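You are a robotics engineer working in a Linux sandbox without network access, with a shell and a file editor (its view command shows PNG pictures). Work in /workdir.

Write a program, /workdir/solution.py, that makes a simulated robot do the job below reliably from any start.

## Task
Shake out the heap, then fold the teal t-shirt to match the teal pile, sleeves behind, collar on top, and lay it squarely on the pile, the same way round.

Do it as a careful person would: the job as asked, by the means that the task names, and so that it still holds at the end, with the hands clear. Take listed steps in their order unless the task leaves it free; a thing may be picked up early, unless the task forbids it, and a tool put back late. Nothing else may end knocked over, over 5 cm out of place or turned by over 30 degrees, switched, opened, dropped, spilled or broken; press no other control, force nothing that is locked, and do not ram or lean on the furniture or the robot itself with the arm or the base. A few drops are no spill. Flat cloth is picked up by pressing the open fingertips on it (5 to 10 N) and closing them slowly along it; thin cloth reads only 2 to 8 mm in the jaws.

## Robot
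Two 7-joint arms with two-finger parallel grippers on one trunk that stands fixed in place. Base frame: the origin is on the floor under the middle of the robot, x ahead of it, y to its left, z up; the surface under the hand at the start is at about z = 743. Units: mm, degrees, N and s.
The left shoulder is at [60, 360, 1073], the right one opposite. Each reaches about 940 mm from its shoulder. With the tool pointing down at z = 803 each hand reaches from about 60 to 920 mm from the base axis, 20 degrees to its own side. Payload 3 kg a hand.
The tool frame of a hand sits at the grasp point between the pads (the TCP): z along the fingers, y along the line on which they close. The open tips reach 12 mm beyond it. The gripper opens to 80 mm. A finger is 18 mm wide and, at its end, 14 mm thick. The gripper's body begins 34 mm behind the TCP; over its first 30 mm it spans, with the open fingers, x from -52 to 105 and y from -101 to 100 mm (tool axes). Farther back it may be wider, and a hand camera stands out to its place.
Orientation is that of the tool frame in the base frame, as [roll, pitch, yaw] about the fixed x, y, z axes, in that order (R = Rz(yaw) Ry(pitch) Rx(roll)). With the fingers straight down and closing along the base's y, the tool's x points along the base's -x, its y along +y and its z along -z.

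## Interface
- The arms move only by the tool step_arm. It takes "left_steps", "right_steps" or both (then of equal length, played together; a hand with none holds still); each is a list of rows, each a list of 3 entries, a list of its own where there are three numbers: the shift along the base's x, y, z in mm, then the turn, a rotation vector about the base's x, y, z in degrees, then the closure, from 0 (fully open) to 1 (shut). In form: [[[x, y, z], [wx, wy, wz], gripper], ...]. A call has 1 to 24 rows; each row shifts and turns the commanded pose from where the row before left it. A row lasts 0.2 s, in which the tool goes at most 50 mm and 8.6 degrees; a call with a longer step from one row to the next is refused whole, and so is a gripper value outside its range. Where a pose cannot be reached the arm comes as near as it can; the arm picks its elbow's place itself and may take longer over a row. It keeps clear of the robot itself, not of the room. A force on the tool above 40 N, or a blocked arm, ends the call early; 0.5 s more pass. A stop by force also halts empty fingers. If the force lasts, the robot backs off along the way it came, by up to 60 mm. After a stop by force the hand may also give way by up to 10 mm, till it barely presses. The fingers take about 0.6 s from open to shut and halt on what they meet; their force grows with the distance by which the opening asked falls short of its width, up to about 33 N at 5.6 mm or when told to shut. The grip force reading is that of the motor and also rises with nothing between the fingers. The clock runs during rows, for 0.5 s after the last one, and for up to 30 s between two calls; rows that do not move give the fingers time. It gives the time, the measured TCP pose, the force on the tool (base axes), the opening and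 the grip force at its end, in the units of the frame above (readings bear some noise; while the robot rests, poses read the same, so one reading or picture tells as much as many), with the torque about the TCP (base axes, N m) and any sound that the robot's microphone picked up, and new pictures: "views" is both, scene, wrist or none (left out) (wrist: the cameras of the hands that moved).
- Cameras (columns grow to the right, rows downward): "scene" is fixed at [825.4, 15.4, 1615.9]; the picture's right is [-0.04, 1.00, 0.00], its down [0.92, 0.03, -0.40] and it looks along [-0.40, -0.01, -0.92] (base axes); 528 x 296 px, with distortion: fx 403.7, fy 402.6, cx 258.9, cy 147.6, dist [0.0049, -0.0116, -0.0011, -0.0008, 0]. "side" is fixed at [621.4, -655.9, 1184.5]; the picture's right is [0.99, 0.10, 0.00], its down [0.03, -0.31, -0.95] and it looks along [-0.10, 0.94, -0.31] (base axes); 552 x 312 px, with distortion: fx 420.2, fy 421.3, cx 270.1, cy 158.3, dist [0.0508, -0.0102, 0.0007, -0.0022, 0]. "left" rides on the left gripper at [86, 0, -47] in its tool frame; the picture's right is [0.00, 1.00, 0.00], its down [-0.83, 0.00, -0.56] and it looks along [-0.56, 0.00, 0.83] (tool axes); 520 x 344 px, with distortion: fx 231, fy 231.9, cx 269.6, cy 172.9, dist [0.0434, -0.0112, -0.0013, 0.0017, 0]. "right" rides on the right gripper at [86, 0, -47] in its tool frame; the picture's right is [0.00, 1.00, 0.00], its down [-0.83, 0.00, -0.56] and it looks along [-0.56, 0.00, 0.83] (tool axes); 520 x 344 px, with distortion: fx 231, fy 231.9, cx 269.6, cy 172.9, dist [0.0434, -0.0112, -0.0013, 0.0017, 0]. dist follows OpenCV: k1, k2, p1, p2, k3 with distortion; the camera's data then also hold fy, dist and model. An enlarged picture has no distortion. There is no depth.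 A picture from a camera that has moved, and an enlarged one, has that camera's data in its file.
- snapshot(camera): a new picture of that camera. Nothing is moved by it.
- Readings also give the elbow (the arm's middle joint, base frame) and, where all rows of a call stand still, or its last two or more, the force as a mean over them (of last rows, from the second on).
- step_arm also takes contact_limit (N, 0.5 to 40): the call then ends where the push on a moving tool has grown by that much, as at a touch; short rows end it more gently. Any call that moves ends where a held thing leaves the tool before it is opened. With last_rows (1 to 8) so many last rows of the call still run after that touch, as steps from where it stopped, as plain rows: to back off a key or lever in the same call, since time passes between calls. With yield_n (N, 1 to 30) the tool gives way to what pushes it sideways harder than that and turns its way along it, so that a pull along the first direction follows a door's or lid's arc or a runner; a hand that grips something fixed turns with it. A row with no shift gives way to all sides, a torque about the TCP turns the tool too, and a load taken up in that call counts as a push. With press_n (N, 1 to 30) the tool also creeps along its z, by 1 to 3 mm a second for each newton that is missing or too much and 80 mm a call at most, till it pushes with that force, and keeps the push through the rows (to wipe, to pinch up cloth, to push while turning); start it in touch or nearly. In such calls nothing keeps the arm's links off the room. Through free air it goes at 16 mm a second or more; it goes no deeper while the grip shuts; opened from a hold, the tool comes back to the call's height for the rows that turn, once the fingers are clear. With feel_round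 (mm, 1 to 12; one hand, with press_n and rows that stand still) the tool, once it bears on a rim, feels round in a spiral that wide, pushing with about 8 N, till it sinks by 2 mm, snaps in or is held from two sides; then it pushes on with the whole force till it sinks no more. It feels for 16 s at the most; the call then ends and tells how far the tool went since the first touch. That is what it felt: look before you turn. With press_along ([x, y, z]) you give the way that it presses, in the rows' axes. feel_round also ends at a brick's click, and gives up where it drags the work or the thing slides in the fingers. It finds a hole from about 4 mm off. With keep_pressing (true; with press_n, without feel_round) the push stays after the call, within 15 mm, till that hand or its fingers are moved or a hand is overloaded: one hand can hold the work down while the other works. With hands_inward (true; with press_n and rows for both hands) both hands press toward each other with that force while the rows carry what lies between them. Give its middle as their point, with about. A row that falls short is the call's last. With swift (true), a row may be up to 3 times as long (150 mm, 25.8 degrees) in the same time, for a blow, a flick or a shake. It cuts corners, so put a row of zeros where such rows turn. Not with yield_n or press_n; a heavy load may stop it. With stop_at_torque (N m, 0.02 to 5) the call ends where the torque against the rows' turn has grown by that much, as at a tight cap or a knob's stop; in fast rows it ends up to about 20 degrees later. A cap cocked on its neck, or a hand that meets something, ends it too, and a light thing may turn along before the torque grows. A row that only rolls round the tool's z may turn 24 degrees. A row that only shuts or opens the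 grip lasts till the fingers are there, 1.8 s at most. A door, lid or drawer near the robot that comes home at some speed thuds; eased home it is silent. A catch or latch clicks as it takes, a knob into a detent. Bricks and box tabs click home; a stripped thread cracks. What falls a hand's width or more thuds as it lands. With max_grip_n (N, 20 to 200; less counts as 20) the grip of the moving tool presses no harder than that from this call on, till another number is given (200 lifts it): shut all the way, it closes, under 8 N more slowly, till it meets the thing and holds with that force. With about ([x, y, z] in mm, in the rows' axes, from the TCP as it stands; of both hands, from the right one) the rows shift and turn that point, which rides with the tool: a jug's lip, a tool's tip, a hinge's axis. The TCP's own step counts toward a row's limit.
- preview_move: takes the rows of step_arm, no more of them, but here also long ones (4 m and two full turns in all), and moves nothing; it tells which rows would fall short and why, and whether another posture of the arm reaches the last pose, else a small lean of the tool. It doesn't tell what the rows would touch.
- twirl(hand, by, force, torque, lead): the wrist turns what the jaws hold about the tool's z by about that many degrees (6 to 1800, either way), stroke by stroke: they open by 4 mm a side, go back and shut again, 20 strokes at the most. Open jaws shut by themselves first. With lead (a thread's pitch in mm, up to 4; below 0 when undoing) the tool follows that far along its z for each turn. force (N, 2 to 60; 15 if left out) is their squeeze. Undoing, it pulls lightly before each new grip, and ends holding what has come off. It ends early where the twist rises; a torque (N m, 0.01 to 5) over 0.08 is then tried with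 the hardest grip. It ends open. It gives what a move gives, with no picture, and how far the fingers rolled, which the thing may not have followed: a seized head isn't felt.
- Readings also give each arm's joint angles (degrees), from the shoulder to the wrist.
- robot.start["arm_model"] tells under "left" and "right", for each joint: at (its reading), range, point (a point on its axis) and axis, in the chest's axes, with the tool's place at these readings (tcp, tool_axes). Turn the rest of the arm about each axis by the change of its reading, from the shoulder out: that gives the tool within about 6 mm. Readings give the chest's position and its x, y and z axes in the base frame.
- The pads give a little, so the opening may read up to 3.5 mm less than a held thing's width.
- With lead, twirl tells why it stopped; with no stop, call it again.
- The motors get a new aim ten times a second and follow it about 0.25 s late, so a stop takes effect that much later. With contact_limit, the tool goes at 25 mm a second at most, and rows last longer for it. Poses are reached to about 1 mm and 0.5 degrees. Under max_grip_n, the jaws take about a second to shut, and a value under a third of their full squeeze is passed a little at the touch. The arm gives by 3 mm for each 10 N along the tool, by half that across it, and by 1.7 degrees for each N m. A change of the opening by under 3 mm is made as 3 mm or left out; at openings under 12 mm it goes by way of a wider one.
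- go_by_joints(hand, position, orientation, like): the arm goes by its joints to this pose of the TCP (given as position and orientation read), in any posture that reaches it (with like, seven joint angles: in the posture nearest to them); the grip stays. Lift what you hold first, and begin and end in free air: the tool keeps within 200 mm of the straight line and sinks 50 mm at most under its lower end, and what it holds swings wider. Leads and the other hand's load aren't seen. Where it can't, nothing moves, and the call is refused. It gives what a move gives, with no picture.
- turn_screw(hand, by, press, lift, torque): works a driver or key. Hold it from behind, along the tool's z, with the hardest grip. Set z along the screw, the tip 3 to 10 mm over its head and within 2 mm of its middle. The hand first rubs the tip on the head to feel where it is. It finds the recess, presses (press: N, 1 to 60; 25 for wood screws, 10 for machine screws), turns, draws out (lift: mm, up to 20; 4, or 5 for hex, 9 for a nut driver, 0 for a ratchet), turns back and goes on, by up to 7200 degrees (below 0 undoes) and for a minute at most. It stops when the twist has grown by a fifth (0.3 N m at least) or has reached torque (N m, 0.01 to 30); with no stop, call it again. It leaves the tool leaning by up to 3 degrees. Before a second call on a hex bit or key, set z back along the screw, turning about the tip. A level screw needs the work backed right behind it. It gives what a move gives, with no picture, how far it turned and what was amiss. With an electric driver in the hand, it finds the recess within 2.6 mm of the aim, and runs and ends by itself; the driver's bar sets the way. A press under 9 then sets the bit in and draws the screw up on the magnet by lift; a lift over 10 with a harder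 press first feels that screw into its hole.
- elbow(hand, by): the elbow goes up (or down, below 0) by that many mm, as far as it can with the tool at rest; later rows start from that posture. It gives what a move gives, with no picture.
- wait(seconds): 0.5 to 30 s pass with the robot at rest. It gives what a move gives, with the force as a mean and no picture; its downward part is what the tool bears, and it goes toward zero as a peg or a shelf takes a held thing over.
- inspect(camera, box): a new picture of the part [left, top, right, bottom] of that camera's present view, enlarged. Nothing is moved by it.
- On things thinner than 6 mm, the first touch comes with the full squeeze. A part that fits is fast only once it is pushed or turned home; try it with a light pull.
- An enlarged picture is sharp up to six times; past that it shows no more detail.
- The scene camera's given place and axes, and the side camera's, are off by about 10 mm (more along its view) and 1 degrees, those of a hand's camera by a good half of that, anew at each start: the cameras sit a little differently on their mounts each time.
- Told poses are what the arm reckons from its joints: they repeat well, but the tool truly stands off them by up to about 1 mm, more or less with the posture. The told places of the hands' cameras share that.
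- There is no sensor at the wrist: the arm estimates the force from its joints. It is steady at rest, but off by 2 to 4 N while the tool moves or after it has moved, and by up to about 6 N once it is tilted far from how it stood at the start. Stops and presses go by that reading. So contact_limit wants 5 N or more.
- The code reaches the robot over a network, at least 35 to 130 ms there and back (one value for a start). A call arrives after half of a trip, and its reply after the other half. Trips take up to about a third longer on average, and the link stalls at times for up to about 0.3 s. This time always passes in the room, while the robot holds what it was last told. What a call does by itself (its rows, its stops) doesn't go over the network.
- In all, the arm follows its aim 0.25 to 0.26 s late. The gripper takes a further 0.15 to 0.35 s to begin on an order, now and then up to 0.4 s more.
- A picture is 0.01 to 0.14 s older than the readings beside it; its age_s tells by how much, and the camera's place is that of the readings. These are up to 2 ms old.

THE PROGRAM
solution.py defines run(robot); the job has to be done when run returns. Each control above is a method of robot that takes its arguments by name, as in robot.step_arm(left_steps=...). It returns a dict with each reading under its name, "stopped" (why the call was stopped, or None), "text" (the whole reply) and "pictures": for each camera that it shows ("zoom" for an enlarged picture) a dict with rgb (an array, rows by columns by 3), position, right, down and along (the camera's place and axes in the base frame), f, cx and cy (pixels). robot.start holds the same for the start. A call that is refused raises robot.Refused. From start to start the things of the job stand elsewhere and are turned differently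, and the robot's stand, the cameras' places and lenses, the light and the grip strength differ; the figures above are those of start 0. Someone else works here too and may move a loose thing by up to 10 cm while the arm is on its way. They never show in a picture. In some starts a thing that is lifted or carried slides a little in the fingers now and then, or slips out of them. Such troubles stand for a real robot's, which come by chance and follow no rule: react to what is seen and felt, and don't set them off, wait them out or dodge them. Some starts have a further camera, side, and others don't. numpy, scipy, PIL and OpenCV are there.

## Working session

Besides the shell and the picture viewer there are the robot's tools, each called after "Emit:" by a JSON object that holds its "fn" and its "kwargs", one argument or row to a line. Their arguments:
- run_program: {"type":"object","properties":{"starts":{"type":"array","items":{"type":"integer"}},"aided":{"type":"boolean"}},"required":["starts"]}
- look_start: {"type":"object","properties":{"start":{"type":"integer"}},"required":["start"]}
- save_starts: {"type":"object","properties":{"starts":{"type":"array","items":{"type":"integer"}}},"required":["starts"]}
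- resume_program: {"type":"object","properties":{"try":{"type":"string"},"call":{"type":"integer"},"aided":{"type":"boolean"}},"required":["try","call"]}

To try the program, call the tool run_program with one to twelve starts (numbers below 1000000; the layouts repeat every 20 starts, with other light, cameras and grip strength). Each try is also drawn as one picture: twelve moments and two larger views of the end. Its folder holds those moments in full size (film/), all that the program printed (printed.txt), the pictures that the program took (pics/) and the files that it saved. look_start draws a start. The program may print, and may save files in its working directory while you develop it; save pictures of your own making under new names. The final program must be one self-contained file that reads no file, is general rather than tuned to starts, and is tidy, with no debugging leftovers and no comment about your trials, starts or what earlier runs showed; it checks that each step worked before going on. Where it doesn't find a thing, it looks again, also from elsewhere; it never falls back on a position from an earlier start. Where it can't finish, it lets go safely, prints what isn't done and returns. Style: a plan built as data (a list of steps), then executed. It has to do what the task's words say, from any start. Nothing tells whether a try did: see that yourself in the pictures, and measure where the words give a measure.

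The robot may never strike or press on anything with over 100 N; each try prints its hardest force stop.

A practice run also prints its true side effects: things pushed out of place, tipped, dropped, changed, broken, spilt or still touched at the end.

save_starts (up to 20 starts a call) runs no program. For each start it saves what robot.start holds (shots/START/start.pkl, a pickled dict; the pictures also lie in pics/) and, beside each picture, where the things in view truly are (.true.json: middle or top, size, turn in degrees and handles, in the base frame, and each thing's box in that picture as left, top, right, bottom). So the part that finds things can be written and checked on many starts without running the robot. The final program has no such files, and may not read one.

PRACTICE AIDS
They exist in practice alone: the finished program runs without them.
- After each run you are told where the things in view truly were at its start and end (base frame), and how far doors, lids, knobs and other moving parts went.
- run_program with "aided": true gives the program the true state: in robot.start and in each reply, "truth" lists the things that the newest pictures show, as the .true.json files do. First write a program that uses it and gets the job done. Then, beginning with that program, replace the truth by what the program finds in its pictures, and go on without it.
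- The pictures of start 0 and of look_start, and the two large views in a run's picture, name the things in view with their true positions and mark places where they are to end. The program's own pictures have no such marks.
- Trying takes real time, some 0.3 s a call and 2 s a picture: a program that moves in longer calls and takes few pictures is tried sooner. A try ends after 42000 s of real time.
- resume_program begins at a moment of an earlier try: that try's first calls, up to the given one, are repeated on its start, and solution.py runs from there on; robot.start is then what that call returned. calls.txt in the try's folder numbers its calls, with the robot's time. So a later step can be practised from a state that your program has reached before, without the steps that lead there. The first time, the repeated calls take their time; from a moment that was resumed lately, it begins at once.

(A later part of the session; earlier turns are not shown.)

```bash
cd /workdir && cat dev/job.py
```

```text
# ---------------------------------------------------------------- the job

SURVEY = [{"left": Pose(vec(590, 150, 1190), 0, (20, 0)), "right": Pose(vec(590, -290, 1190), 0, (20, 0))},
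          {"left": Pose(vec(600, 300, 1060), -75, (0, -28)), "right": Pose(vec(600, -280, 1060), 75, (0, 28))},
          {"left": Pose(vec(520, 200, 1020), -20, (-15, 5)), "right": Pose(vec(520, -200, 1020), 20, (-15, -5))}]
LOOKS = [{"left": Pose(vec(570, 60, 1170), 0, (28, 0)), "right": Pose(vec(570, -240, 1170), 0, (28, 0))},
         {"left": Pose(vec(700, 60, 1120), 0, (16, 0)), "right": Pose(vec(700, -240, 1120), 0, (16, 0))}]
SHAKE_AT, DRAW_FROM, DRAW_TO = vec(570, -70), vec(805, -100), vec(385, -100)
EMPTY, FIRM = 0.8, 1.95
FOLDED_LENGTH = 245


def strip_width(ahead):
    """The width to fold to; the hem's end is narrower, so that it stays hidden."""
    return float(np.interp(ahead, [0, 330], [172, 186]))


class Job:
    def __init__(self, robot):
        self.robot, self.arms = robot, Arms(robot)
        self.mounts = {hand: np.zeros(6) for hand in HANDS}
        self.sight = self.spine = self.bare_pile = None
        self.held_at, self.shakes, self.layings, self.landings = [], 0, 0, 0

    @property
    def pile(self):
        return self.arms.room.pile

    # -------- looking

    def views_from(self, *places):
        views = []
        for poses in places:
            self.arms.go(poses, step=100, swift=True)
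            for hand in HANDS if poses is LOOKS[0] else ():
                self.arms.untwist(hand, 20)
            views += [View(self.robot.snapshot(camera=hand)["pictures"][hand], hand, self.mounts[hand]) for hand in poses]
        return views

    def follow_pile(self, views, least_shift):
        """Takes the pile's place anew from these views, if they show it whole and by itself."""
        old, new = self.pile, find_pile(views)
        if (new and least_shift <= norm(new.origin - old.origin) < 160 and new.along @ old.along > 0.7
                and max(abs(new.length - old.length), abs(new.width - old.width)) < 22):
            self.arms.room = replace(self.arms.room, pile=new)

    def look(self):
        views = self.views_from(*LOOKS)
        self.follow_pile(views, 20)
        self.sight = Sight.of(views, self.pile) or Sight.of(self.views_from(*SURVEY[1:]), self.pile)

    def look_at_pile(self):
        x, y = self.pile.origin
        above = Pose(vec(x + 45, min(y, self.arms.room.wall - 125), 1040), 0, (28, 0))
        return self.views_from({"left": above, "right": PARKED["right"]})[:1]

    # -------- handling cloth

    def nip(self, poses):
        """Presses the open fingertips on the cloth and closes them along it."""
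        arms = self.arms
        arms.go({hand: pose.moved(0, 0, 20) for hand, pose in poses.items()}, poses, exact=True)
        if any(norm((arms.pose[hand].p - poses[hand].p) * (1, 1, 0.4)) > 12 for hand in poses):
            raise Trouble("the hands did not get to the cloth")
        arms.pose.update({hand: replace(arms.pose[hand], gap=arms.opening(hand)) for hand in poses})
        for _ in range(5):
            arms.go(*[{hand: arms.pose[hand] for hand in poses}] * 5, exact=True, press_n=7)
            if min(arms.force(hand)[2] for hand in poses) > 4.5:
                break
        shut = {hand: replace(arms.pose[hand], gap=0.0) for hand in poses}
        for _ in range(2):
            if not arms.go({hand: pose.moved(1.2, 0, 0) for hand, pose in shut.items()}, shut, exact=True, max_grip_n=20):
                break
        for _ in range(5):
            before = {hand: arms.opening(hand) for hand in poses}
            arms.wait(0.5)
            if all(arms.reply[hand + "_gripper_force"] > 12 or before[hand] - arms.opening(hand) < 0.2 for hand in poses):
                break

    def pinch(self, options, route):
        """Takes the cloth at the grips; a hand that catches too little tries again farther in."""
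        arms = self.arms
        trouble, poses, taken = choose_pinch(options, route, arms.room)
        if trouble > 40:
            raise OutOfReach("the hands cannot get there")
        arms.go({**PARKED, **{hand: replace(pose, p=at(pose.p, 960)) for hand, pose in poses.items()}}, step=100, swift=True)
        for hand in poses:
            arms.untwist(hand, 30)
        for enough in (FIRM, FIRM, EMPTY):
            self.nip(poses)
            poses = {hand: pose.moved(*(-6 * towards(taken[hand].out)), 0) for hand, pose in poses.items()
                     if arms.opening(hand) < enough}
            if not poses:
                return {hand: arms.pose[hand] for hand in taken}, taken
            arms.go({hand: replace(arms.pose[hand].moved(0, 0, 8), gap=pose.gap) for hand, pose in poses.items()},
                    {hand: pose.moved(0, 0, 50) for hand, pose in poses.items()}, exact=True)
        raise Trouble("the fingers catch no cloth")

    def carry(self, waypoints, step):
        stopped = self.arms.go(*waypoints, step=step, swift=True, max_grip_n=200)
        if stopped or any(self.arms.opening(hand) < EMPTY for hand in waypoints[-1]):
            raise Trouble(stopped or "the cloth slipped out")

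    def let_go(self, gap=32.0, sweep=(0.0, 0.0, 0.0)):
        """Opens the jaws, brushes the pinched pleat over by the sweep, and lifts the hands."""
        arms = self.arms
        free = {hand: replace(pose, gap=gap) for hand, pose in arms.pose.items() if pose.gap < 1}
        if free:
            self.held_at = [pose.p[:2] for pose in free.values()]
            swept = {hand: pose.moved(*sweep) for hand, pose in free.items()}
            arms.go(free, swept, {hand: pose.moved(0, 0, 35) for hand, pose in swept.items()}, exact=True, max_grip_n=20)
        low = {hand: replace(pose, p=at(pose.p, 920)) for hand, pose in arms.pose.items() if pose.p[2] < 900}
        if low:
            arms.go(low, step=70, swift=True)

    def set_down(self):
        """Lays down on the mat whatever the hands still hold aloft, and lets go."""
        arms = self.arms
        if any(pose.gap < 1 and arms.opening(hand) > EMPTY and pose.p[2] > 860 for hand, pose in arms.pose.items()):
            hold = Hold.of(arms.pose)
            high = hold.to(DRAW_FROM, 1185, line=90.0, span=min(hold.span, 300))
            arms.go(hold.to(hold.middle, 1185).poses(), *hold.to(hold.middle, 1185).way_to(high),
                    *laying(high, DRAW_FROM, DRAW_TO), step=110, swift=True)
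        self.let_go()
        self.held_at = []

    def fetch(self):
        """Brings the shirt back onto the mat with one hand, from the pile or from where two hands don't reach it."""
        xy, thick = (self.sight.innermost(), 45) if self.sight else (self.pile.origin, PILE_Z - TABLE_Z + 30)
        hand = "left" if xy[1] > -60 else "right"

        def route(pinch, taken):
            way = [at(xy, 900), at(np.clip(xy, (450, -300), (680, 300)), 1230), at(SHAKE_AT + (130, 0), 1200),
                   at(SHAKE_AT - (70, 0), TABLE_Z + 60)]
            return [{hand: Pose(p, pinch[hand].yaw, gap=0.0)} for p in way]

        bearing = heading(xy - shoulder(hand)[:2])
        self.carry(route(*self.pinch([{hand: Grip(xy, bearing, bearing + 90, 50, thick)}], route)), 90)
        self.let_go()
        self.look()

    def stretch(self, hold, widest):
        """Widens the hold till the cloth is taut."""
        arms = self.arms
        while hold.span < widest - 5:
            wider = replace(hold, span=min(hold.span + 120, widest)).poses()
            stopped = arms.go({hand: replace(arms.pose[hand], p=wider[hand].p) for hand in HANDS},
                              step=10, exact=True, contact_limit=6)
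            span, hold = hold.span, replace(hold, span=Hold.of(arms.pose).span)
            if min(arms.opening(hand) for hand in HANDS) < EMPTY:
                raise Trouble("the cloth slipped out")
            if stopped or hold.span < span + 3 or (arms.force("right") - arms.force("left"))[:2] @ towards(hold.line) > 7:
                break
        return replace(hold, span=hold.span - 10)

    def spread(self, grips, hanging, way, widest):
        """Lifts the shirt by two grips, stretches and shakes it, and lays it down along a way."""
        def lifting(pinch, taken):
            low = Hold.of(pinch)
            low = low.to(low.middle, TABLE_Z + 90)
            high = hanging(low, taken).to(SHAKE_AT, 1200)
            return high, [low.poses()] + low.way_to(high)

        def route(pinch, taken):
            high, lift = lifting(pinch, taken)
            return lift + laying(replace(high, span=max(high.span, 0.75 * widest)), *way(pinch))[::2]

        pinch, taken = self.pinch([dict(zip(HANDS, pair)) for pair in (grips, grips[::-1])], route)
        high, lift = lifting(pinch, taken)
        self.carry(lift, 110)
        high = self.stretch(high, widest)
        up, down = high.to(SHAKE_AT, 1250).poses(), high.to(SHAKE_AT, 1150).poses()
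        lay = laying(high, *way(pinch))
        self.carry([up, down, down, up, up, down, down, up], 110)
        self.carry(lay[:1], 90)
        self.carry(lay[1:], 149)
        self.let_go()

    def spread_any(self, choices, *how):
        for grips in choices:
            try:
                self.spread(grips, *how)
                return self.look()
            except OutOfReach:
                continue
        self.fetch()

    def fold(self, moves, left_first, lean=0.0):
        """Carries two grips over to their targets."""
        grips, targets = (dict(zip(HANDS, part)) for part in zip(*sorted(moves, key=lambda move: -move[0].xy @ left_first)))
        onward = -towards(grips["left"].out)
        pinch, _ = self.pinch([grips], lambda pinch, taken: folding(pinch, targets, lean * onward))
        self.carry(folding(pinch, targets, lean * onward), 60)
        self.let_go(32, at(30 * onward, 0))
        self.look()

    # -------- the steps

    def survey(self):
        views = self.views_from(*SURVEY)
        self.mounts = fit_mounts(views)
        pile = find_pile(views) or find_pile(self.views_from(*LOOKS, PARKED))
        if not pile:
            raise Trouble("the pile is not in view")
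        self.arms.room = Room(pile, find_wall(views, pile))
        near = self.look_at_pile()
        self.follow_pile(near, 0)
        self.arms.room = Room(self.pile, find_wall(views + near, self.pile))
        self.sight = Sight.of(views, self.pile)
        if not self.sight:
            self.look()

    def shake_out(self):
        def hanging(low, taken):
            return replace(tips_outward(low, taken), line=90.0, span=low.span + 30)

        self.shakes, self.layings = self.shakes + 1, 0
        sight, held = self.sight, self.held_at
        pairs = sight.sleeve_pairs(held) + sight.side_pairs() + sight.tip_pairs(held, self.shakes % 3 > 0) if sight else []
        choices = [[Grip(tip.xy - 22 * tip.out, heading(tip.out), heading(tip.out) + 90, 42) for tip in pair] for pair in pairs]
        self.spread_any(choices, hanging, lambda pinch: (DRAW_FROM, DRAW_TO), 600)

    def lay_flat(self):
        """Lifts the shirt by its hem and lays it on its front, across the table."""
        self.layings += 1
        hem = self.sight.hem()
        out = heading(-hem.along)
        front = out + 180 * self.sight.face_up(hem)
        pile_edge = self.pile.extent_in_y()[0] - 4

        def hanging(low, taken):
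            return replace(low, line=0.0, span=low.span - 10)

        def way(pinch):
            facing = towards(front - Hold.of(pinch).line)[1]
            spare = np.clip(pile_edge - 155, 0, 90)
            end = vec(495 + 0.7 * spare, spare - 280) if facing < 0 else vec(495, min(pile_edge - 65, 105))
            return end - (0, 430 * np.sign(facing)), end, 1150, 1.35, 6

        choices = [[Grip(self.sight.corner(hem, side, 18, 12), out - 20 * side, out, 36) for side in (1, -1)],
                   [Grip(self.sight.corner(hem, side, 15, 18), out - 45 * side, out + 90, 32) for side in (1, -1)]]
        self.spread_any(choices, hanging, way, 320)

    def fold_side(self, side):
        sight, spine = self.sight, self.spine
        sleeve, out = sight.sleeve(spine, side), heading(side * across(spine.along))
        grips = [Grip(sight.corner(spine, side, 22, 18), out, out, 30), Grip(sleeve.xy - 20 * sleeve.out, out, out, 30)]
        targets = []
        for grip, height, allowance in zip(grips, (24, 30), (0, 7)):
            ahead, aside = spine.local(grip.xy)
            crease = strip_width(ahead) / 2 + allowance + (4 if side == 1 else 0)
            targets.append(at(spine.point(ahead, 2 * side * crease - aside), TABLE_Z + height))
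        self.fold(zip(grips, targets), vec(0, 1))

    def fold_in_half(self):
        sight, spine = self.sight, self.spine
        out = heading(-spine.along)
        grips = [Grip(sight.corner(spine, side, 18, 9), out, out, 40, 10) for side in (1, -1)]
        aheads, asides = spine.local(np.array([grip.xy for grip in grips]))
        collar = max(sight.end(spine, 1, 0, 70), (sight.end(spine, 1, 75) + sight.end(spine, 1, -75)) / 2 + 12)
        middle = (sight.flank(spine, 1, 280, 60) - sight.flank(spine, -1, 280, 60)) / 2
        targets = [at(spine.point(2 * (collar - FOLDED_LENGTH) - ahead, middle + aside), TABLE_Z + 40)
                   for ahead, aside in zip(aheads, asides - asides.mean())]
        self.fold(zip(grips, targets), vec(-1, 0), 25)

    def bundle(self):
        return Box.round(opened(self.sight.mask, 20), self.spine.along)

    def lay_on_pile(self):
        """Hangs the folded shirt from its fold, turns its chest away and lays it on the pile from the far end."""
        self.bare_pile = self.look_at_pile()
        self.follow_pile(self.bare_pile, 0)
        sight, bundle, pile, room = self.sight, self.bundle(), self.pile, self.arms.room
        fold = Frame(bundle.point(sight.end(bundle, -1, 0, 40), 0), bundle.along)
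        length = sight.end(fold, 1, 0, 70)
        flanks = {hand: sight.flank(fold, -SIDE[hand], 35, 15) for hand in HANDS}
        centre, aside = (flanks["left"] - flanks["right"]) / 2, min(sum(flanks.values()) / 2 - 15, 76)
        cramped = np.clip(max(pile.point(ahead, aside)[1] for ahead in (LEAD, -LEAD)) + 118 - room.wall, 0, 45)
        asides = {"left": aside - 0.35 * cramped, "right": 0.15 * cramped - aside}
        splay, middle = (12 - 0.55 * cramped, 22 + 0.2 * cramped), sum(asides.values()) / 2
        edges = np.array([sight.end(fold, -1, -centre - asides[hand]) for hand in HANDS])
        edges = np.clip(edges.mean(), edges - 4, edges + 4)
        out = heading(-bundle.along)
        places = {hand: fold.point(edge + 14, -centre - asides[hand]) for hand, edge in zip(HANDS, edges)}
        roomy = norm(places["right"] - shoulder("right")[:2])
        first_splay = (np.interp(roomy, (440, 510), (22, 16)), np.interp(roomy, (440, 520), (6, 24)))
        grips = {hand: Grip(places[hand], out, out, 46, 14, tuple(-SIDE[hand] * lean * across(bundle.along)), 6)
                 for hand, lean in zip(HANDS, first_splay)}

        def stages(pinch, taken):
            low = replace(Hold.of(pinch), splay=first_splay)
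            start, top, leftward = low.middle, PILE_Z + length + 25, max(bundle.along[1], 0)
            lift = [low.to(start[:2] + ahead * bundle.along + (outward * (610 - start[0]), 0), z) for ahead, outward, z in
                    ((10, 0, start[2] + 45), (50 + 20 * leftward, 0.25, start[2] + 175), (50 + 70 * leftward, 0.8, top - 10))]
            turned = low.to(vec(640, start[1] + 120 * leftward), top, splay=splay,
                            line=wrap(low.line + heading(pile.along) - out, 90))
            lay = landing(turned, room, length, middle - 2 - 3 * bundle.along[1] - 0.15 * cramped, middle - 5 - 0.25 * cramped)
            return [hold.poses() for hold in lift] + lift[-1].way_to(turned), lay

        options = [dict(grips, left=replace(grips["left"], most_lean=most)) for most in (6, 14, 22, 30)]
        lift, lay = stages(*self.pinch(options, lambda pinch, taken: sum(stages(pinch, taken), [])))
        self.carry(lift, 55)
        self.carry(lay[:1], 55)
        self.arms.untwist("left", 10, -14)
        self.carry(lay[:1] * 3, 55)
        self.carry(lay[1:], 70)
        self.let_go(30, at(-36 * pile.along, 8))
        self.sight, self.landings = None, self.landings + 1

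    # -------- the checks

    def all_found(self):
        return bool(self.pile and self.sight)

    def hem_shows(self):
        """A rumpled hem will do where another shake by the sleeves is impossible or has not helped."""
        hem = self.sight and self.sight.hem()
        return bool(hem and (hem.smooth or self.shakes % 4 == 0 or not self.sight.sleeve_pairs(self.held_at)))

    def lies_flat(self):
        """Face down, at full length and width, with no shoulder tucked under; each repeat is judged less strictly."""
        sight, slack = self.sight, self.layings - 1
        hem = sight and sight.hem()
        if not hem or len(sight.flower) > 20 or abs(hem.along[1]) < 0.9:
            return False
        spine = self.spine = sight.spine(hem)
        collar, shoulders, seams = (np.array([sight.end(spine, 1, aside * side, window) for side in (1, -1)])
                                    for aside, window in ((50, 16), (97, 8), (140, 8)))
        chest = sum(sight.flank(spine, side, ahead) for side in (1, -1) for ahead in (140, 190)) / 2
        return (sight.spread(spine, 1) and sight.spread(spine, -1) and chest > 310 - 5 * slack
                and 385 < collar.mean() < 445 and np.ptp(collar) < 12
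                and min(collar - shoulders) > 11 and max(collar - seams) < 64 + 12 * slack)

    def side_folded(self, side):
        return all(abs(self.sight.flank(self.spine, side, ahead, 20) - strip_width(ahead) / 2) < (19 if ahead < 240 else 26)
                   for ahead in range(30, 360, 40))

    def one_side_in(self):
        return bool(self.sight) and self.side_folded(1) and self.sight.spread(self.spine, -1)

    def both_sides_in(self):
        return bool(self.sight) and self.side_folded(1) and self.side_folded(-1)

    def half_folded(self):
        return bool(self.sight) and 198 < self.bundle().length < 238 and 165 < self.bundle().width < 210

    def on_pile(self):
        """Compares the top of the pile with the top it had; a repeated laying is judged a little less strictly."""
        top = PileTop(self.look_at_pile()[0], self.pile, PILE_Z + 18)
        faults = top.faults(PileTop(self.bare_pile[0], self.pile, PILE_Z - 2), self.pile)
        found = [name for name, share in faults.items() if share > max(1.0, 0.8 + 0.1 * self.landings)]
        if found:
            print("The shirt on the pile: " + ", ".join(found))
            self.look()
        return not found


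@dataclass(frozen=True)
class Step:
    name: str
    act: callable
    check: callable
    tries: int = 2


PLAN = [Step("find the pile and the heap", Job.survey, Job.all_found, 3),
        Step("shake out the heap", Job.shake_out, Job.hem_shows, 16),
        Step("lay the shirt flat on its front", Job.lay_flat, Job.lies_flat, 3),
        Step("fold the first side in", lambda job: job.fold_side(1), Job.one_side_in),
        Step("fold the second side in", lambda job: job.fold_side(-1), Job.both_sides_in),
        Step("fold the hem up to the collar", Job.fold_in_half, Job.half_folded),
        Step("turn the shirt over onto the pile", Job.lay_on_pile, Job.on_pile)]
START_OVER, MOST_ATTEMPTS, MOST_LANDINGS = 1, 100, 5


def attempt(job, step):
    """Carries out one step and tells whether it worked. The hands are free afterwards."""
    try:
        step.act(job)
        return step.check(job)
    except (Trouble, job.robot.Refused) as trouble:
        print("%s: %s" % (step.name, trouble))
        job.set_down()
        if job.pile:
            job.look()
        return False


def next_index(job, index, failures):
    """After a failure: the same step again while its start still holds, else a fresh start; None to give up."""
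    if job.landings >= MOST_LANDINGS:
        return None
    if index <= START_OVER:
        return index if failures < PLAN[index].tries else None
    if failures < PLAN[index].tries and PLAN[index - 1].check(job):
        return index
    return START_OVER + (index > START_OVER + 1 and PLAN[START_OVER].check(job))


def run(robot):
    job, index, failures = Job(robot), 0, 0
    try:
        for _ in range(MOST_ATTEMPTS):
            if attempt(job, PLAN[index]):
                index, failures = index + 1, 0
                if index == len(PLAN):
                    return
            else:
                following = next_index(job, index, failures + 1)
                if following is None:
                    break
                index, failures = following, (failures + 1) * (following == index)
    except Exception as error:
        print("Cannot go on: %r" % error)
        job.set_down()
    print("Not done: " + "; ".join(step.name for step in PLAN[index:]))
```

```bash
cd /workdir && cat dev/core.py
```

```text
import itertools
import math
from dataclasses import dataclass, replace

import cv2
import numpy as np
from scipy import ndimage
from scipy.optimize import least_squares
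from scipy.spatial.distance import cdist
from scipy.spatial.transform import Rotation
from scipy.stats import theilslopes

HANDS = ("left", "right")
SIDE = {"left": 1.0, "right": -1.0}
TABLE_Z = 743.0
PILE_Z = 782.0
TIP = 12.0
CELL = 2.0
GRID_X = np.arange(220.0, 1060.0, CELL)
GRID_Y = np.arange(-560.0, 640.0, CELL)
GRID = np.stack(np.meshgrid(GRID_X, GRID_Y, indexing="ij"), -1)
DOWN = np.diag([-1.0, 1.0, -1.0])
ROWS_PER_CALL = 13


def vec(*values):
    return np.array(values, float)


def unit(v):
    return np.asarray(v, float) / np.maximum(np.linalg.norm(v, axis=-1, keepdims=True), 1e-9)


def norm(v):
    return float(np.linalg.norm(v))


def heading(v):
    return math.degrees(math.atan2(v[1], v[0]))


def towards(angle):
    return vec(math.cos(math.radians(angle)), math.sin(math.radians(angle)))


def across(v):
    return vec(-v[1], v[0])


def wrap(angle, middle=0.0, period=360.0):
    return middle + (angle - middle + period / 2) % period - period / 2


def at(xy, z):
    return vec(xy[0], xy[1], z)


def cell_of(xy):
    return (np.asarray(xy) - GRID[0, 0]) / CELL


def sample(image, xy):
    cells = cell_of(xy)
    return ndimage.map_coordinates(image, [cells[..., 0], cells[..., 1]], order=1, mode="nearest")


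def disc(radius):
    size = 2 * int(round(radius / CELL)) + 1
    return cv2.getStructuringElement(cv2.MORPH_ELLIPSE, (size, size))


# ---------------------------------------------------------------- arms

def tool_matrix(yaw, lean):
    tilt = Rotation.from_rotvec(np.asarray(lean, float) @ [[0, 1, 0], [-1, 0, 0]], degrees=True)
    return (tilt * Rotation.from_euler("z", yaw, degrees=True)).as_matrix() @ DOWN


@dataclass(frozen=True)
class Pose:
    """A hand's TCP, its turn about the vertical, its body's lean (degrees, in x and y) and jaw gap."""
    p: np.ndarray
    yaw: float = 0.0
    lean: tuple = (0.0, 0.0)
    gap: float = 80.0

    def matrix(self):
        return tool_matrix(self.yaw, self.lean)

    def blend(self, other, t):
        lean = np.array(self.lean) * (1 - t) + np.array(other.lean) * t
        return Pose(self.p * (1 - t) + other.p * t, self.yaw * (1 - t) + other.yaw * t,
                    tuple(lean), self.gap * (1 - t) + other.gap * t)

    def moved(self, *shift):
        return replace(self, p=self.p + vec(*shift))


HAND_BALLS = np.array([[0, 0, -8], [-8, -64, -66], [-8, -20, -66], [-8, 20, -66], [-8, 64, -66], [78, 0, -58],
                       [0, 0, -135], [0, 0, -195], [0, 0, -250]], float)
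HAND_RADII = [22, 44, 44, 44, 44, 46, 54, 62, 62]
LEFT_RADII, RIGHT_RADII = np.array(HAND_RADII + [72, 88] + [102] * 5), np.array(HAND_RADII + [84, 90, 90, 86, 82, 82, 82])
HAND_CORNERS = np.array([[-52, 0, -34]] + [[x, side * y, z] for side in (1, -1) for x, y, z in
                                           [(-35, 101, -34), (35, 101, -34), (105, 25, -34), (105, 25, -70)]], float)
ANY_LEAN = np.array([(x, y) for x in range(-56, 57, 8) for y in range(-56, 57, 8) if math.hypot(x, y) < 60], float)
UPPER_ARM, FOREARM, FULL_STRETCH = 326.6, 392.8, 700.0


@dataclass(frozen=True)
class Room:
    """What the arms keep clear of besides the table: the pile, and the wall at this y on the left."""
    pile: object = None
    wall: float = math.inf


def shoulder(hand):
    return vec(60, 360 * SIDE[hand], 1073)


def tool_points(model, angles):
    """The TCP and the ends of the tool's axes at these joint angles."""
    points = np.array(model["tcp"]) + 100 * np.vstack([np.zeros(3), model["tool_axes"]])
    for axis, point, change in reversed(list(zip(model["axis"], model["point"], np.subtract(angles, model["at"])))):
        points = Rotation.from_rotvec(np.array(axis) * change, degrees=True).apply(points - point) + point
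    return points


def yaw_room(hand, pose):
    """Degrees left to the last wrist joint before its stop."""
    bearing = heading((pose.p - shoulder(hand))[:2])
    return 160 - abs(pose.yaw - bearing + 45 * SIDE[hand])


def arm_shapes(hand, pose, extra_leans, room):
    """For each extra lean: balls that cover the arm, the mm by which it overreaches or meets the room, and
    how near the shoulder and the wrist come to their singular postures."""
    matrices = tool_matrix(pose.yaw, extra_leans + pose.lean)
    axis, root = matrices[:, :, 2], shoulder(hand)
    back = pose.p - 207 * axis
    wrist = back + 88 * unit(np.cross(axis, np.cross(root - back, axis)))
    stretch = np.linalg.norm(wrist - root, axis=1, keepdims=True)
    line, span = unit(wrist - root), np.minimum(stretch, UPPER_ARM + FOREARM - 1)
    along = (UPPER_ARM ** 2 - FOREARM ** 2 + span ** 2) / (2 * span)
    rise = np.sqrt(np.maximum(UPPER_ARM ** 2 - along ** 2, 0))
    elbow = root + along * line + rise * unit(vec(0, 0, 1) - line * line[:, 2:])
    links = [wrist + (elbow - wrist) * t for t in np.linspace(0, 1, 6)] + [(elbow + root) / 2]
    balls = np.hstack([pose.p + HAND_BALLS @ matrices.transpose(0, 2, 1), np.stack(links, 1)])
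    corners = pose.p + HAND_CORNERS @ matrices.transpose(0, 2, 1)
    floor = np.where(room.pile is not None and room.pile.covers(corners[..., :2], 20), PILE_Z + 6, TABLE_Z + 10)
    trouble = np.maximum(stretch[:, 0] - FULL_STRETCH, 0) + np.maximum(floor - corners[..., 2], 0).max(1)
    ahead = unit(line[:, :2])
    pitch = [np.degrees(np.arctan2(-v[:, 2], (v[:, :2] * ahead).sum(1))) for v in (axis, wrist - elbow)]
    strain = 0.5 * np.maximum(36 - (pitch[0] - pitch[1]), 0)
    if hand == "left":
        farthest = np.maximum(corners[..., 1].max(1) + 11, (balls[:, 6:10, 1] + LEFT_RADII[6:10]).max(1))
        trouble += np.maximum(farthest - room.wall, 0) + 0.4 * np.maximum(elbow[:, 1] - min(room.wall - 140, 400), 0)
        strain += 0.15 * np.maximum(130 - ((elbow - root)[:, :2] * ahead).sum(1), 0)
    return balls, trouble, strain


def can_reach(hand, pose):
    return arm_shapes(hand, pose, ANY_LEAN, Room())[1].min() < 8


def leant(poses, room, before=((0, 0), (0, 0)), choices=(ANY_LEAN, ANY_LEAN)):
    """Leans both hands till they reach and keep apart. Returns the poses, the added leans and the trouble left."""
    options = []
    for hand, last, extra in zip(HANDS, before, choices):
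        balls, trouble, strain = arm_shapes(hand, poses[hand], extra, room)
        effort = strain + ((extra ** 2).sum(1) + 0.7 * ((extra - last) ** 2).sum(1)) / 400
        order = np.argsort(trouble + effort)[:90]
        options.append((extra[order], balls[order], trouble[order], effort[order]))
    for count in (1, 90):
        (extra_l, balls_l, trouble_l, effort_l), (extra_r, balls_r, trouble_r, effort_r) = (
            [part[:count] for part in option] for option in options)
        gaps = cdist(balls_l.reshape(-1, 3), balls_r.reshape(-1, 3)).reshape(len(balls_l), len(LEFT_RADII), len(balls_r), -1)
        gaps = gaps - LEFT_RADII[:, None, None] - RIGHT_RADII
        clearance = gaps.min((1, 3))
        crowding = 0.2 * np.maximum(20 - clearance, 0) + 0.08 * np.maximum(90 - gaps[:, 8:, :, 8:].min((1, 3)), 0)
        if crowding[0, 0] == 0:
            break
    trouble = trouble_l[:, None] + trouble_r + np.maximum(8 - clearance, 0)
    effort = effort_l[:, None] + effort_r + crowding
    i, j = np.unravel_index(np.argmin(trouble + effort), trouble.shape)
    added = extra_l[i], extra_r[j]
    return ({hand: replace(poses[hand], lean=tuple(extra + poses[hand].lean)) for hand, extra in zip(HANDS, added)},
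            added, float(trouble[i, j]))


def rows_through(start, waypoints, step, turn):
    """Poses of both hands, row by row, from start through the waypoints ({hand: Pose})."""
    rows = [start]
    for goal in waypoints:
        last, count = rows[-1], 1
        for hand in goal:
            angle = math.hypot(goal[hand].yaw - last[hand].yaw, norm(np.subtract(goal[hand].lean, last[hand].lean)))
            angle *= 1 + max(norm(goal[hand].lean), norm(last[hand].lean)) / 220
            count = max(count, math.ceil(norm(goal[hand].p - last[hand].p) / step), math.ceil(angle / turn))
        rows += [{hand: last[hand].blend(goal.get(hand, last[hand]), (i + 1) / count) for hand in HANDS}
                 for i in range(count)]
    return rows[1:]


def cleared(rows, room):
    """The rows with the leans that they need, and the worst trouble that is left in them."""
    path, added, worst = [], np.zeros((2, 2)), 0.0
    for poses in rows:
        poses, added, trouble = leant(poses, room, added)
        path.append(poses)
        worst = max(worst, trouble + sum(max(-yaw_room(hand, poses[hand]), 0) for hand in HANDS))
    return path, worst


class Arms:
    """Plays waypoints, each {hand: Pose}, as rows of step_arm."""

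    def __init__(self, robot):
        self.robot = robot
        self.reply, self.room = robot.start, Room()
        self.pose = {hand: self.measured(hand, 0.0, self.opening(hand)) for hand in HANDS}

    def opening(self, hand):
        return float(self.reply[hand + "_opening"])

    def force(self, hand):
        return np.array(self.reply[hand + "_force"], float)

    def wait(self, seconds):
        self.reply = self.robot.wait(seconds=seconds)

    def measured(self, hand, near_yaw, gap):
        matrix = Rotation.from_euler("xyz", self.reply[hand + "_orientation"], degrees=True).as_matrix()
        up = -matrix[:, 2]
        lean = unit(up[:2]) * math.degrees(math.acos(min(up[2], 1.0)))
        turn = DOWN @ tool_matrix(0.0, lean).T @ matrix @ DOWN
        return Pose(np.array(self.reply[hand + "_position"], float), wrap(heading(turn[:2, 0]), near_yaw),
                    tuple(lean), gap)

    def go(self, *waypoints, step=48.0, exact=False, **options):
        """Moves through the waypoints, leaning the hands where needed. Returns why it was stopped, or None."""
        most, most_turn = (149.0, 25.0) if options.get("swift") else (49.5, 8.3)
        path = rows_through(self.pose, waypoints, step, 0.88 * most_turn)
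        if not exact:
            path = rows_through(self.pose, cleared(path, self.room)[0], most, most_turn)
        hands = [hand for hand in HANDS if not exact or any(hand in point for point in waypoints)]
        shortfalls = 0
        while path:
            rows = path[:math.ceil(len(path) / math.ceil(len(path) / ROWS_PER_CALL))]
            if not exact and rows[-1]["left"].p[1] > max(self.pose["left"].p[1] + 40, 70):
                _, tilt, twist = self.reply["left_joint angles"][:3]
                self.untwist("left", 12 if tilt * twist > 0 else 45)
            stopped = self.play(hands, rows, options)
            if stopped:
                return stopped
            away = [max(norm(self.pose[hand].p - row[hand].p) for hand in hands) for row in rows]
            done = len(rows) if away[-1] < 15 or "press_n" in options else int(np.argmin(away)) + 1
            shortfalls += done < len(rows)
            if shortfalls > 3:
                return "the arms fall short"
            path = rows_through(self.pose, path[done:], most, most_turn)
        return None

    def untwist(self, hand, allowed, twist=0.0):
        """Takes the twist out of an upper arm, so that its elbow stands upright; the hand ends where it is."""
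        angles, model = np.array(self.reply[hand + "_joint angles"]), self.robot.start["arm_model"][hand]
        if abs(angles[2] - twist) <= allowed and abs(angles[4]) < 110 and angles[5] > 5:
            return
        bearing, goal = heading(self.pose[hand].p - shoulder(hand)), tool_points(model, angles)
        guess = [-SIDE[hand] * bearing, 20, 0, 100, 0, 80, SIDE[hand] * (self.pose[hand].yaw - bearing)]
        like = least_squares(lambda q: np.r_[(tool_points(model, q) - goal).ravel(), q[2] - twist], guess).x
        try:
            self.reply = self.robot.go_by_joints(hand=hand, position=self.reply[hand + "_position"],
                                                 orientation=self.reply[hand + "_orientation"], like=like.tolist())
        except self.robot.Refused:
            self.reply = self.robot.elbow(hand=hand, by=120)

    def play(self, hands, path, options):
        steps = {}
        for hand in hands:
            poses = [self.pose[hand]] + [row[hand] for row in path]
            steps[hand + "_steps"] = [
                [(b.p - a.p).round(3).tolist(),
                 Rotation.from_matrix(b.matrix() @ a.matrix().T).as_rotvec(degrees=True).round(4).tolist(),
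                 float(np.clip(1 - b.gap / 80, 0, 1))] for a, b in zip(poses, poses[1:])]
        self.reply = self.robot.step_arm(**steps, **options)
        stopped = self.reply["stopped"]
        for hand in hands:
            told = path[-1][hand]
            found = self.measured(hand, (told.yaw + self.pose[hand].yaw) / 2, told.gap)
            astray = stopped or "press_n" in options or norm(found.p - told.p) > 4
            self.pose[hand] = found if astray else told.blend(found, 0.4)
        return stopped


# ---------------------------------------------------------------- cameras

class View:
    """One picture of a hand camera, with the camera's corrected place."""

    def __init__(self, picture, hand, mount):
        self.rgb, self.hand = picture["rgb"], hand
        self.told_place = np.array(picture["position"], float)
        axes = np.array([picture["right"], picture["down"], picture["along"]], float).T
        self.told_axes = Rotation.from_matrix(axes).as_matrix()
        self.lens = np.array([[picture["f"], 0, picture["cx"]],
                              [0, picture.get("fy", picture["f"]), picture["cy"]], [0, 0, 1]], float)
        self.dist = np.array(picture.get("dist", np.zeros(5)), float)
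        self.remount(mount)

    def remount(self, mount):
        self.place = self.told_place + self.told_axes @ mount[:3]
        self.axes = self.told_axes @ Rotation.from_rotvec(mount[3:], degrees=True).as_matrix()

    def project(self, points):
        local = (points - self.place) @ self.axes
        x, y = np.moveaxis(local[..., :2] / np.maximum(local[..., 2:], 1e-3), -1, 0)
        k1, k2, p1, p2, k3 = self.dist
        r = np.minimum(x * x + y * y, 3.0)
        gain = 1 + r * (k1 + r * (k2 + r * k3))
        u = x * gain + 2 * p1 * x * y + p2 * (r + 2 * x * x)
        v = y * gain + 2 * p2 * x * y + p1 * (r + 2 * y * y)
        return np.stack([u * self.lens[0, 0] + self.lens[0, 2], v * self.lens[1, 1] + self.lens[1, 2]], -1)

    def directions(self, pixels):
        flat = cv2.undistortPoints(np.asarray(pixels, float).reshape(-1, 1, 2), self.lens, self.dist).reshape(-1, 2)
        rays = np.c_[flat, np.ones(len(flat))]
        return rays / np.linalg.norm(rays, axis=1, keepdims=True)

    def unhidden(self):
        """The part of the picture that the hand's own open fingers leave free."""
        rows, columns = np.indices(self.rgb.shape[:2])
        x, y = (columns - self.lens[0, 2]) / self.lens[0, 0], (rows - self.lens[1, 2]) / self.lens[1, 1]
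        return ~((y > 0.24) & (abs(x) > 0.27) & (abs(x) < 0.72 + 1.2 * (y - 0.24)))

    def from_above(self, image, z, outside=0):
        pixels = self.project(np.dstack([GRID, np.full(GRID.shape[:2], z)])).astype(np.float32)
        return cv2.remap(image, pixels[..., 0], pixels[..., 1], cv2.INTER_LINEAR, borderValue=outside)

    def tealness(self):
        rgb = self.rgb.astype(np.float32)
        return (rgb[..., 1] - rgb[..., 0]) / (rgb[..., 1] + rgb[..., 0] + 20)


def fit_mounts(views):
    """How each camera sits on its hand: rays to the same feature have to meet."""
    sift = cv2.SIFT_create(1200, contrastThreshold=0.015)
    features = []
    for view in views:
        points, looks = sift.detectAndCompute(cv2.cvtColor(view.rgb, cv2.COLOR_RGB2GRAY), view.unhidden().astype(np.uint8))
        if len(points) > 10:
            features.append((view, view.directions([point.pt for point in points]), looks))
    pairs = []
    for (a, rays_a, looks_a), (b, rays_b, looks_b) in itertools.combinations(features, 2):
        good = [m for m, n in cv2.BFMatcher().knnMatch(looks_a, looks_b, k=2) if m.distance < 0.75 * n.distance]
        if len(good) > 3:
            pairs.append((a, b, rays_a[[m.queryIdx for m in good]], rays_b[[m.trainIdx for m in good]]))

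    def meetings(mounts):
        for view in views:
            view.remount(mounts.reshape(2, 6)[HANDS.index(view.hand)])
        gaps, heights = [], []
        for a, b, rays_a, rays_b in pairs:
            rays_a, rays_b, base = rays_a @ a.axes.T, rays_b @ b.axes.T, b.place - a.place
            normal = np.cross(rays_a, rays_b)
            size = np.linalg.norm(normal, axis=1) + 1e-9
            gaps.append(normal @ base / size)
            heights.append(a.place[2] + rays_a[:, 2] * (np.cross(base, rays_b) * normal).sum(1) / size ** 2)
        return np.concatenate(gaps), np.concatenate(heights)

    mounts, spread = np.zeros(12), np.tile([5, 5, 8, 0.5, 0.5, 0.5], 2)
    for gate in (20, 6, 3) if pairs else ():
        gaps, heights = meetings(mounts)
        keep = (abs(gaps) < gate) & (abs(heights - TABLE_Z - 40) < 110)
        mounts = least_squares(lambda m: np.r_[meetings(m)[0][keep], m / spread], mounts, loss="soft_l1").x
    for view in views:
        view.remount(mounts.reshape(2, 6)[HANDS.index(view.hand)])
    return dict(zip(HANDS, mounts.reshape(2, 6)))


def teal_map(views, z):
    """Cells of the plane at height z that every camera which sees them finds covered with teal cloth."""
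    seen = np.zeros(GRID.shape[:2], bool)
    covered = np.ones(GRID.shape[:2], bool)
    for view in views:
        teal = view.tealness()
        inside = ndimage.binary_fill_holes(teal > 0.08)
        teal = np.where(inside, np.maximum(teal, 0.12), teal).astype(np.float32)
        free = view.from_above(view.unhidden().astype(np.float32), z) > 0.99
        covered &= ~free | (view.from_above(teal, z) > 0.08)
        seen |= free
    return cv2.morphologyEx((covered & seen).astype(np.uint8), cv2.MORPH_OPEN, disc(2)).astype(bool)


def blobs(mask, least_area=4000):
    labels, count = ndimage.label(mask)
    found = [ndimage.binary_fill_holes(labels == i) for i in range(1, count + 1)
             if (labels == i).sum() * CELL ** 2 > least_area]
    return sorted(found, key=np.sum, reverse=True)


def outline(mask):
    contours, _ = cv2.findContours(mask.astype(np.uint8), cv2.RETR_EXTERNAL, cv2.CHAIN_APPROX_NONE)
    cells = max(contours, key=len)[:, 0]
    return GRID[cells[:, 1], cells[:, 0]]


@dataclass
class Tip:
    """A corner of an outline: where it is, which way it points, and the share of cloth round it."""
    xy: np.ndarray
    out: np.ndarray
    filled: float


def tips_of(mask, radius=26.0):
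    kernel = disc(radius).astype(np.float32)
    kernel /= kernel.sum()
    image = mask.astype(np.float32)
    edge = outline(mask)
    share = cv2.filter2D(image, -1, kernel)
    filled = sample(share, edge)
    middle = np.stack([sample(cv2.filter2D(image * GRID[..., i].astype(np.float32), -1, kernel), edge)
                       for i in range(2)], -1) / filled[:, None]
    sharpest = ndimage.minimum_filter1d(filled, 25, mode="wrap")
    found = []
    for i in np.flatnonzero((filled <= sharpest) & (filled < 0.45)):
        if all(norm(edge[i] - tip.xy) > 15 for tip in found):
            found.append(Tip(edge[i], unit(edge[i] - middle[i]), float(filled[i])))
    return found
```

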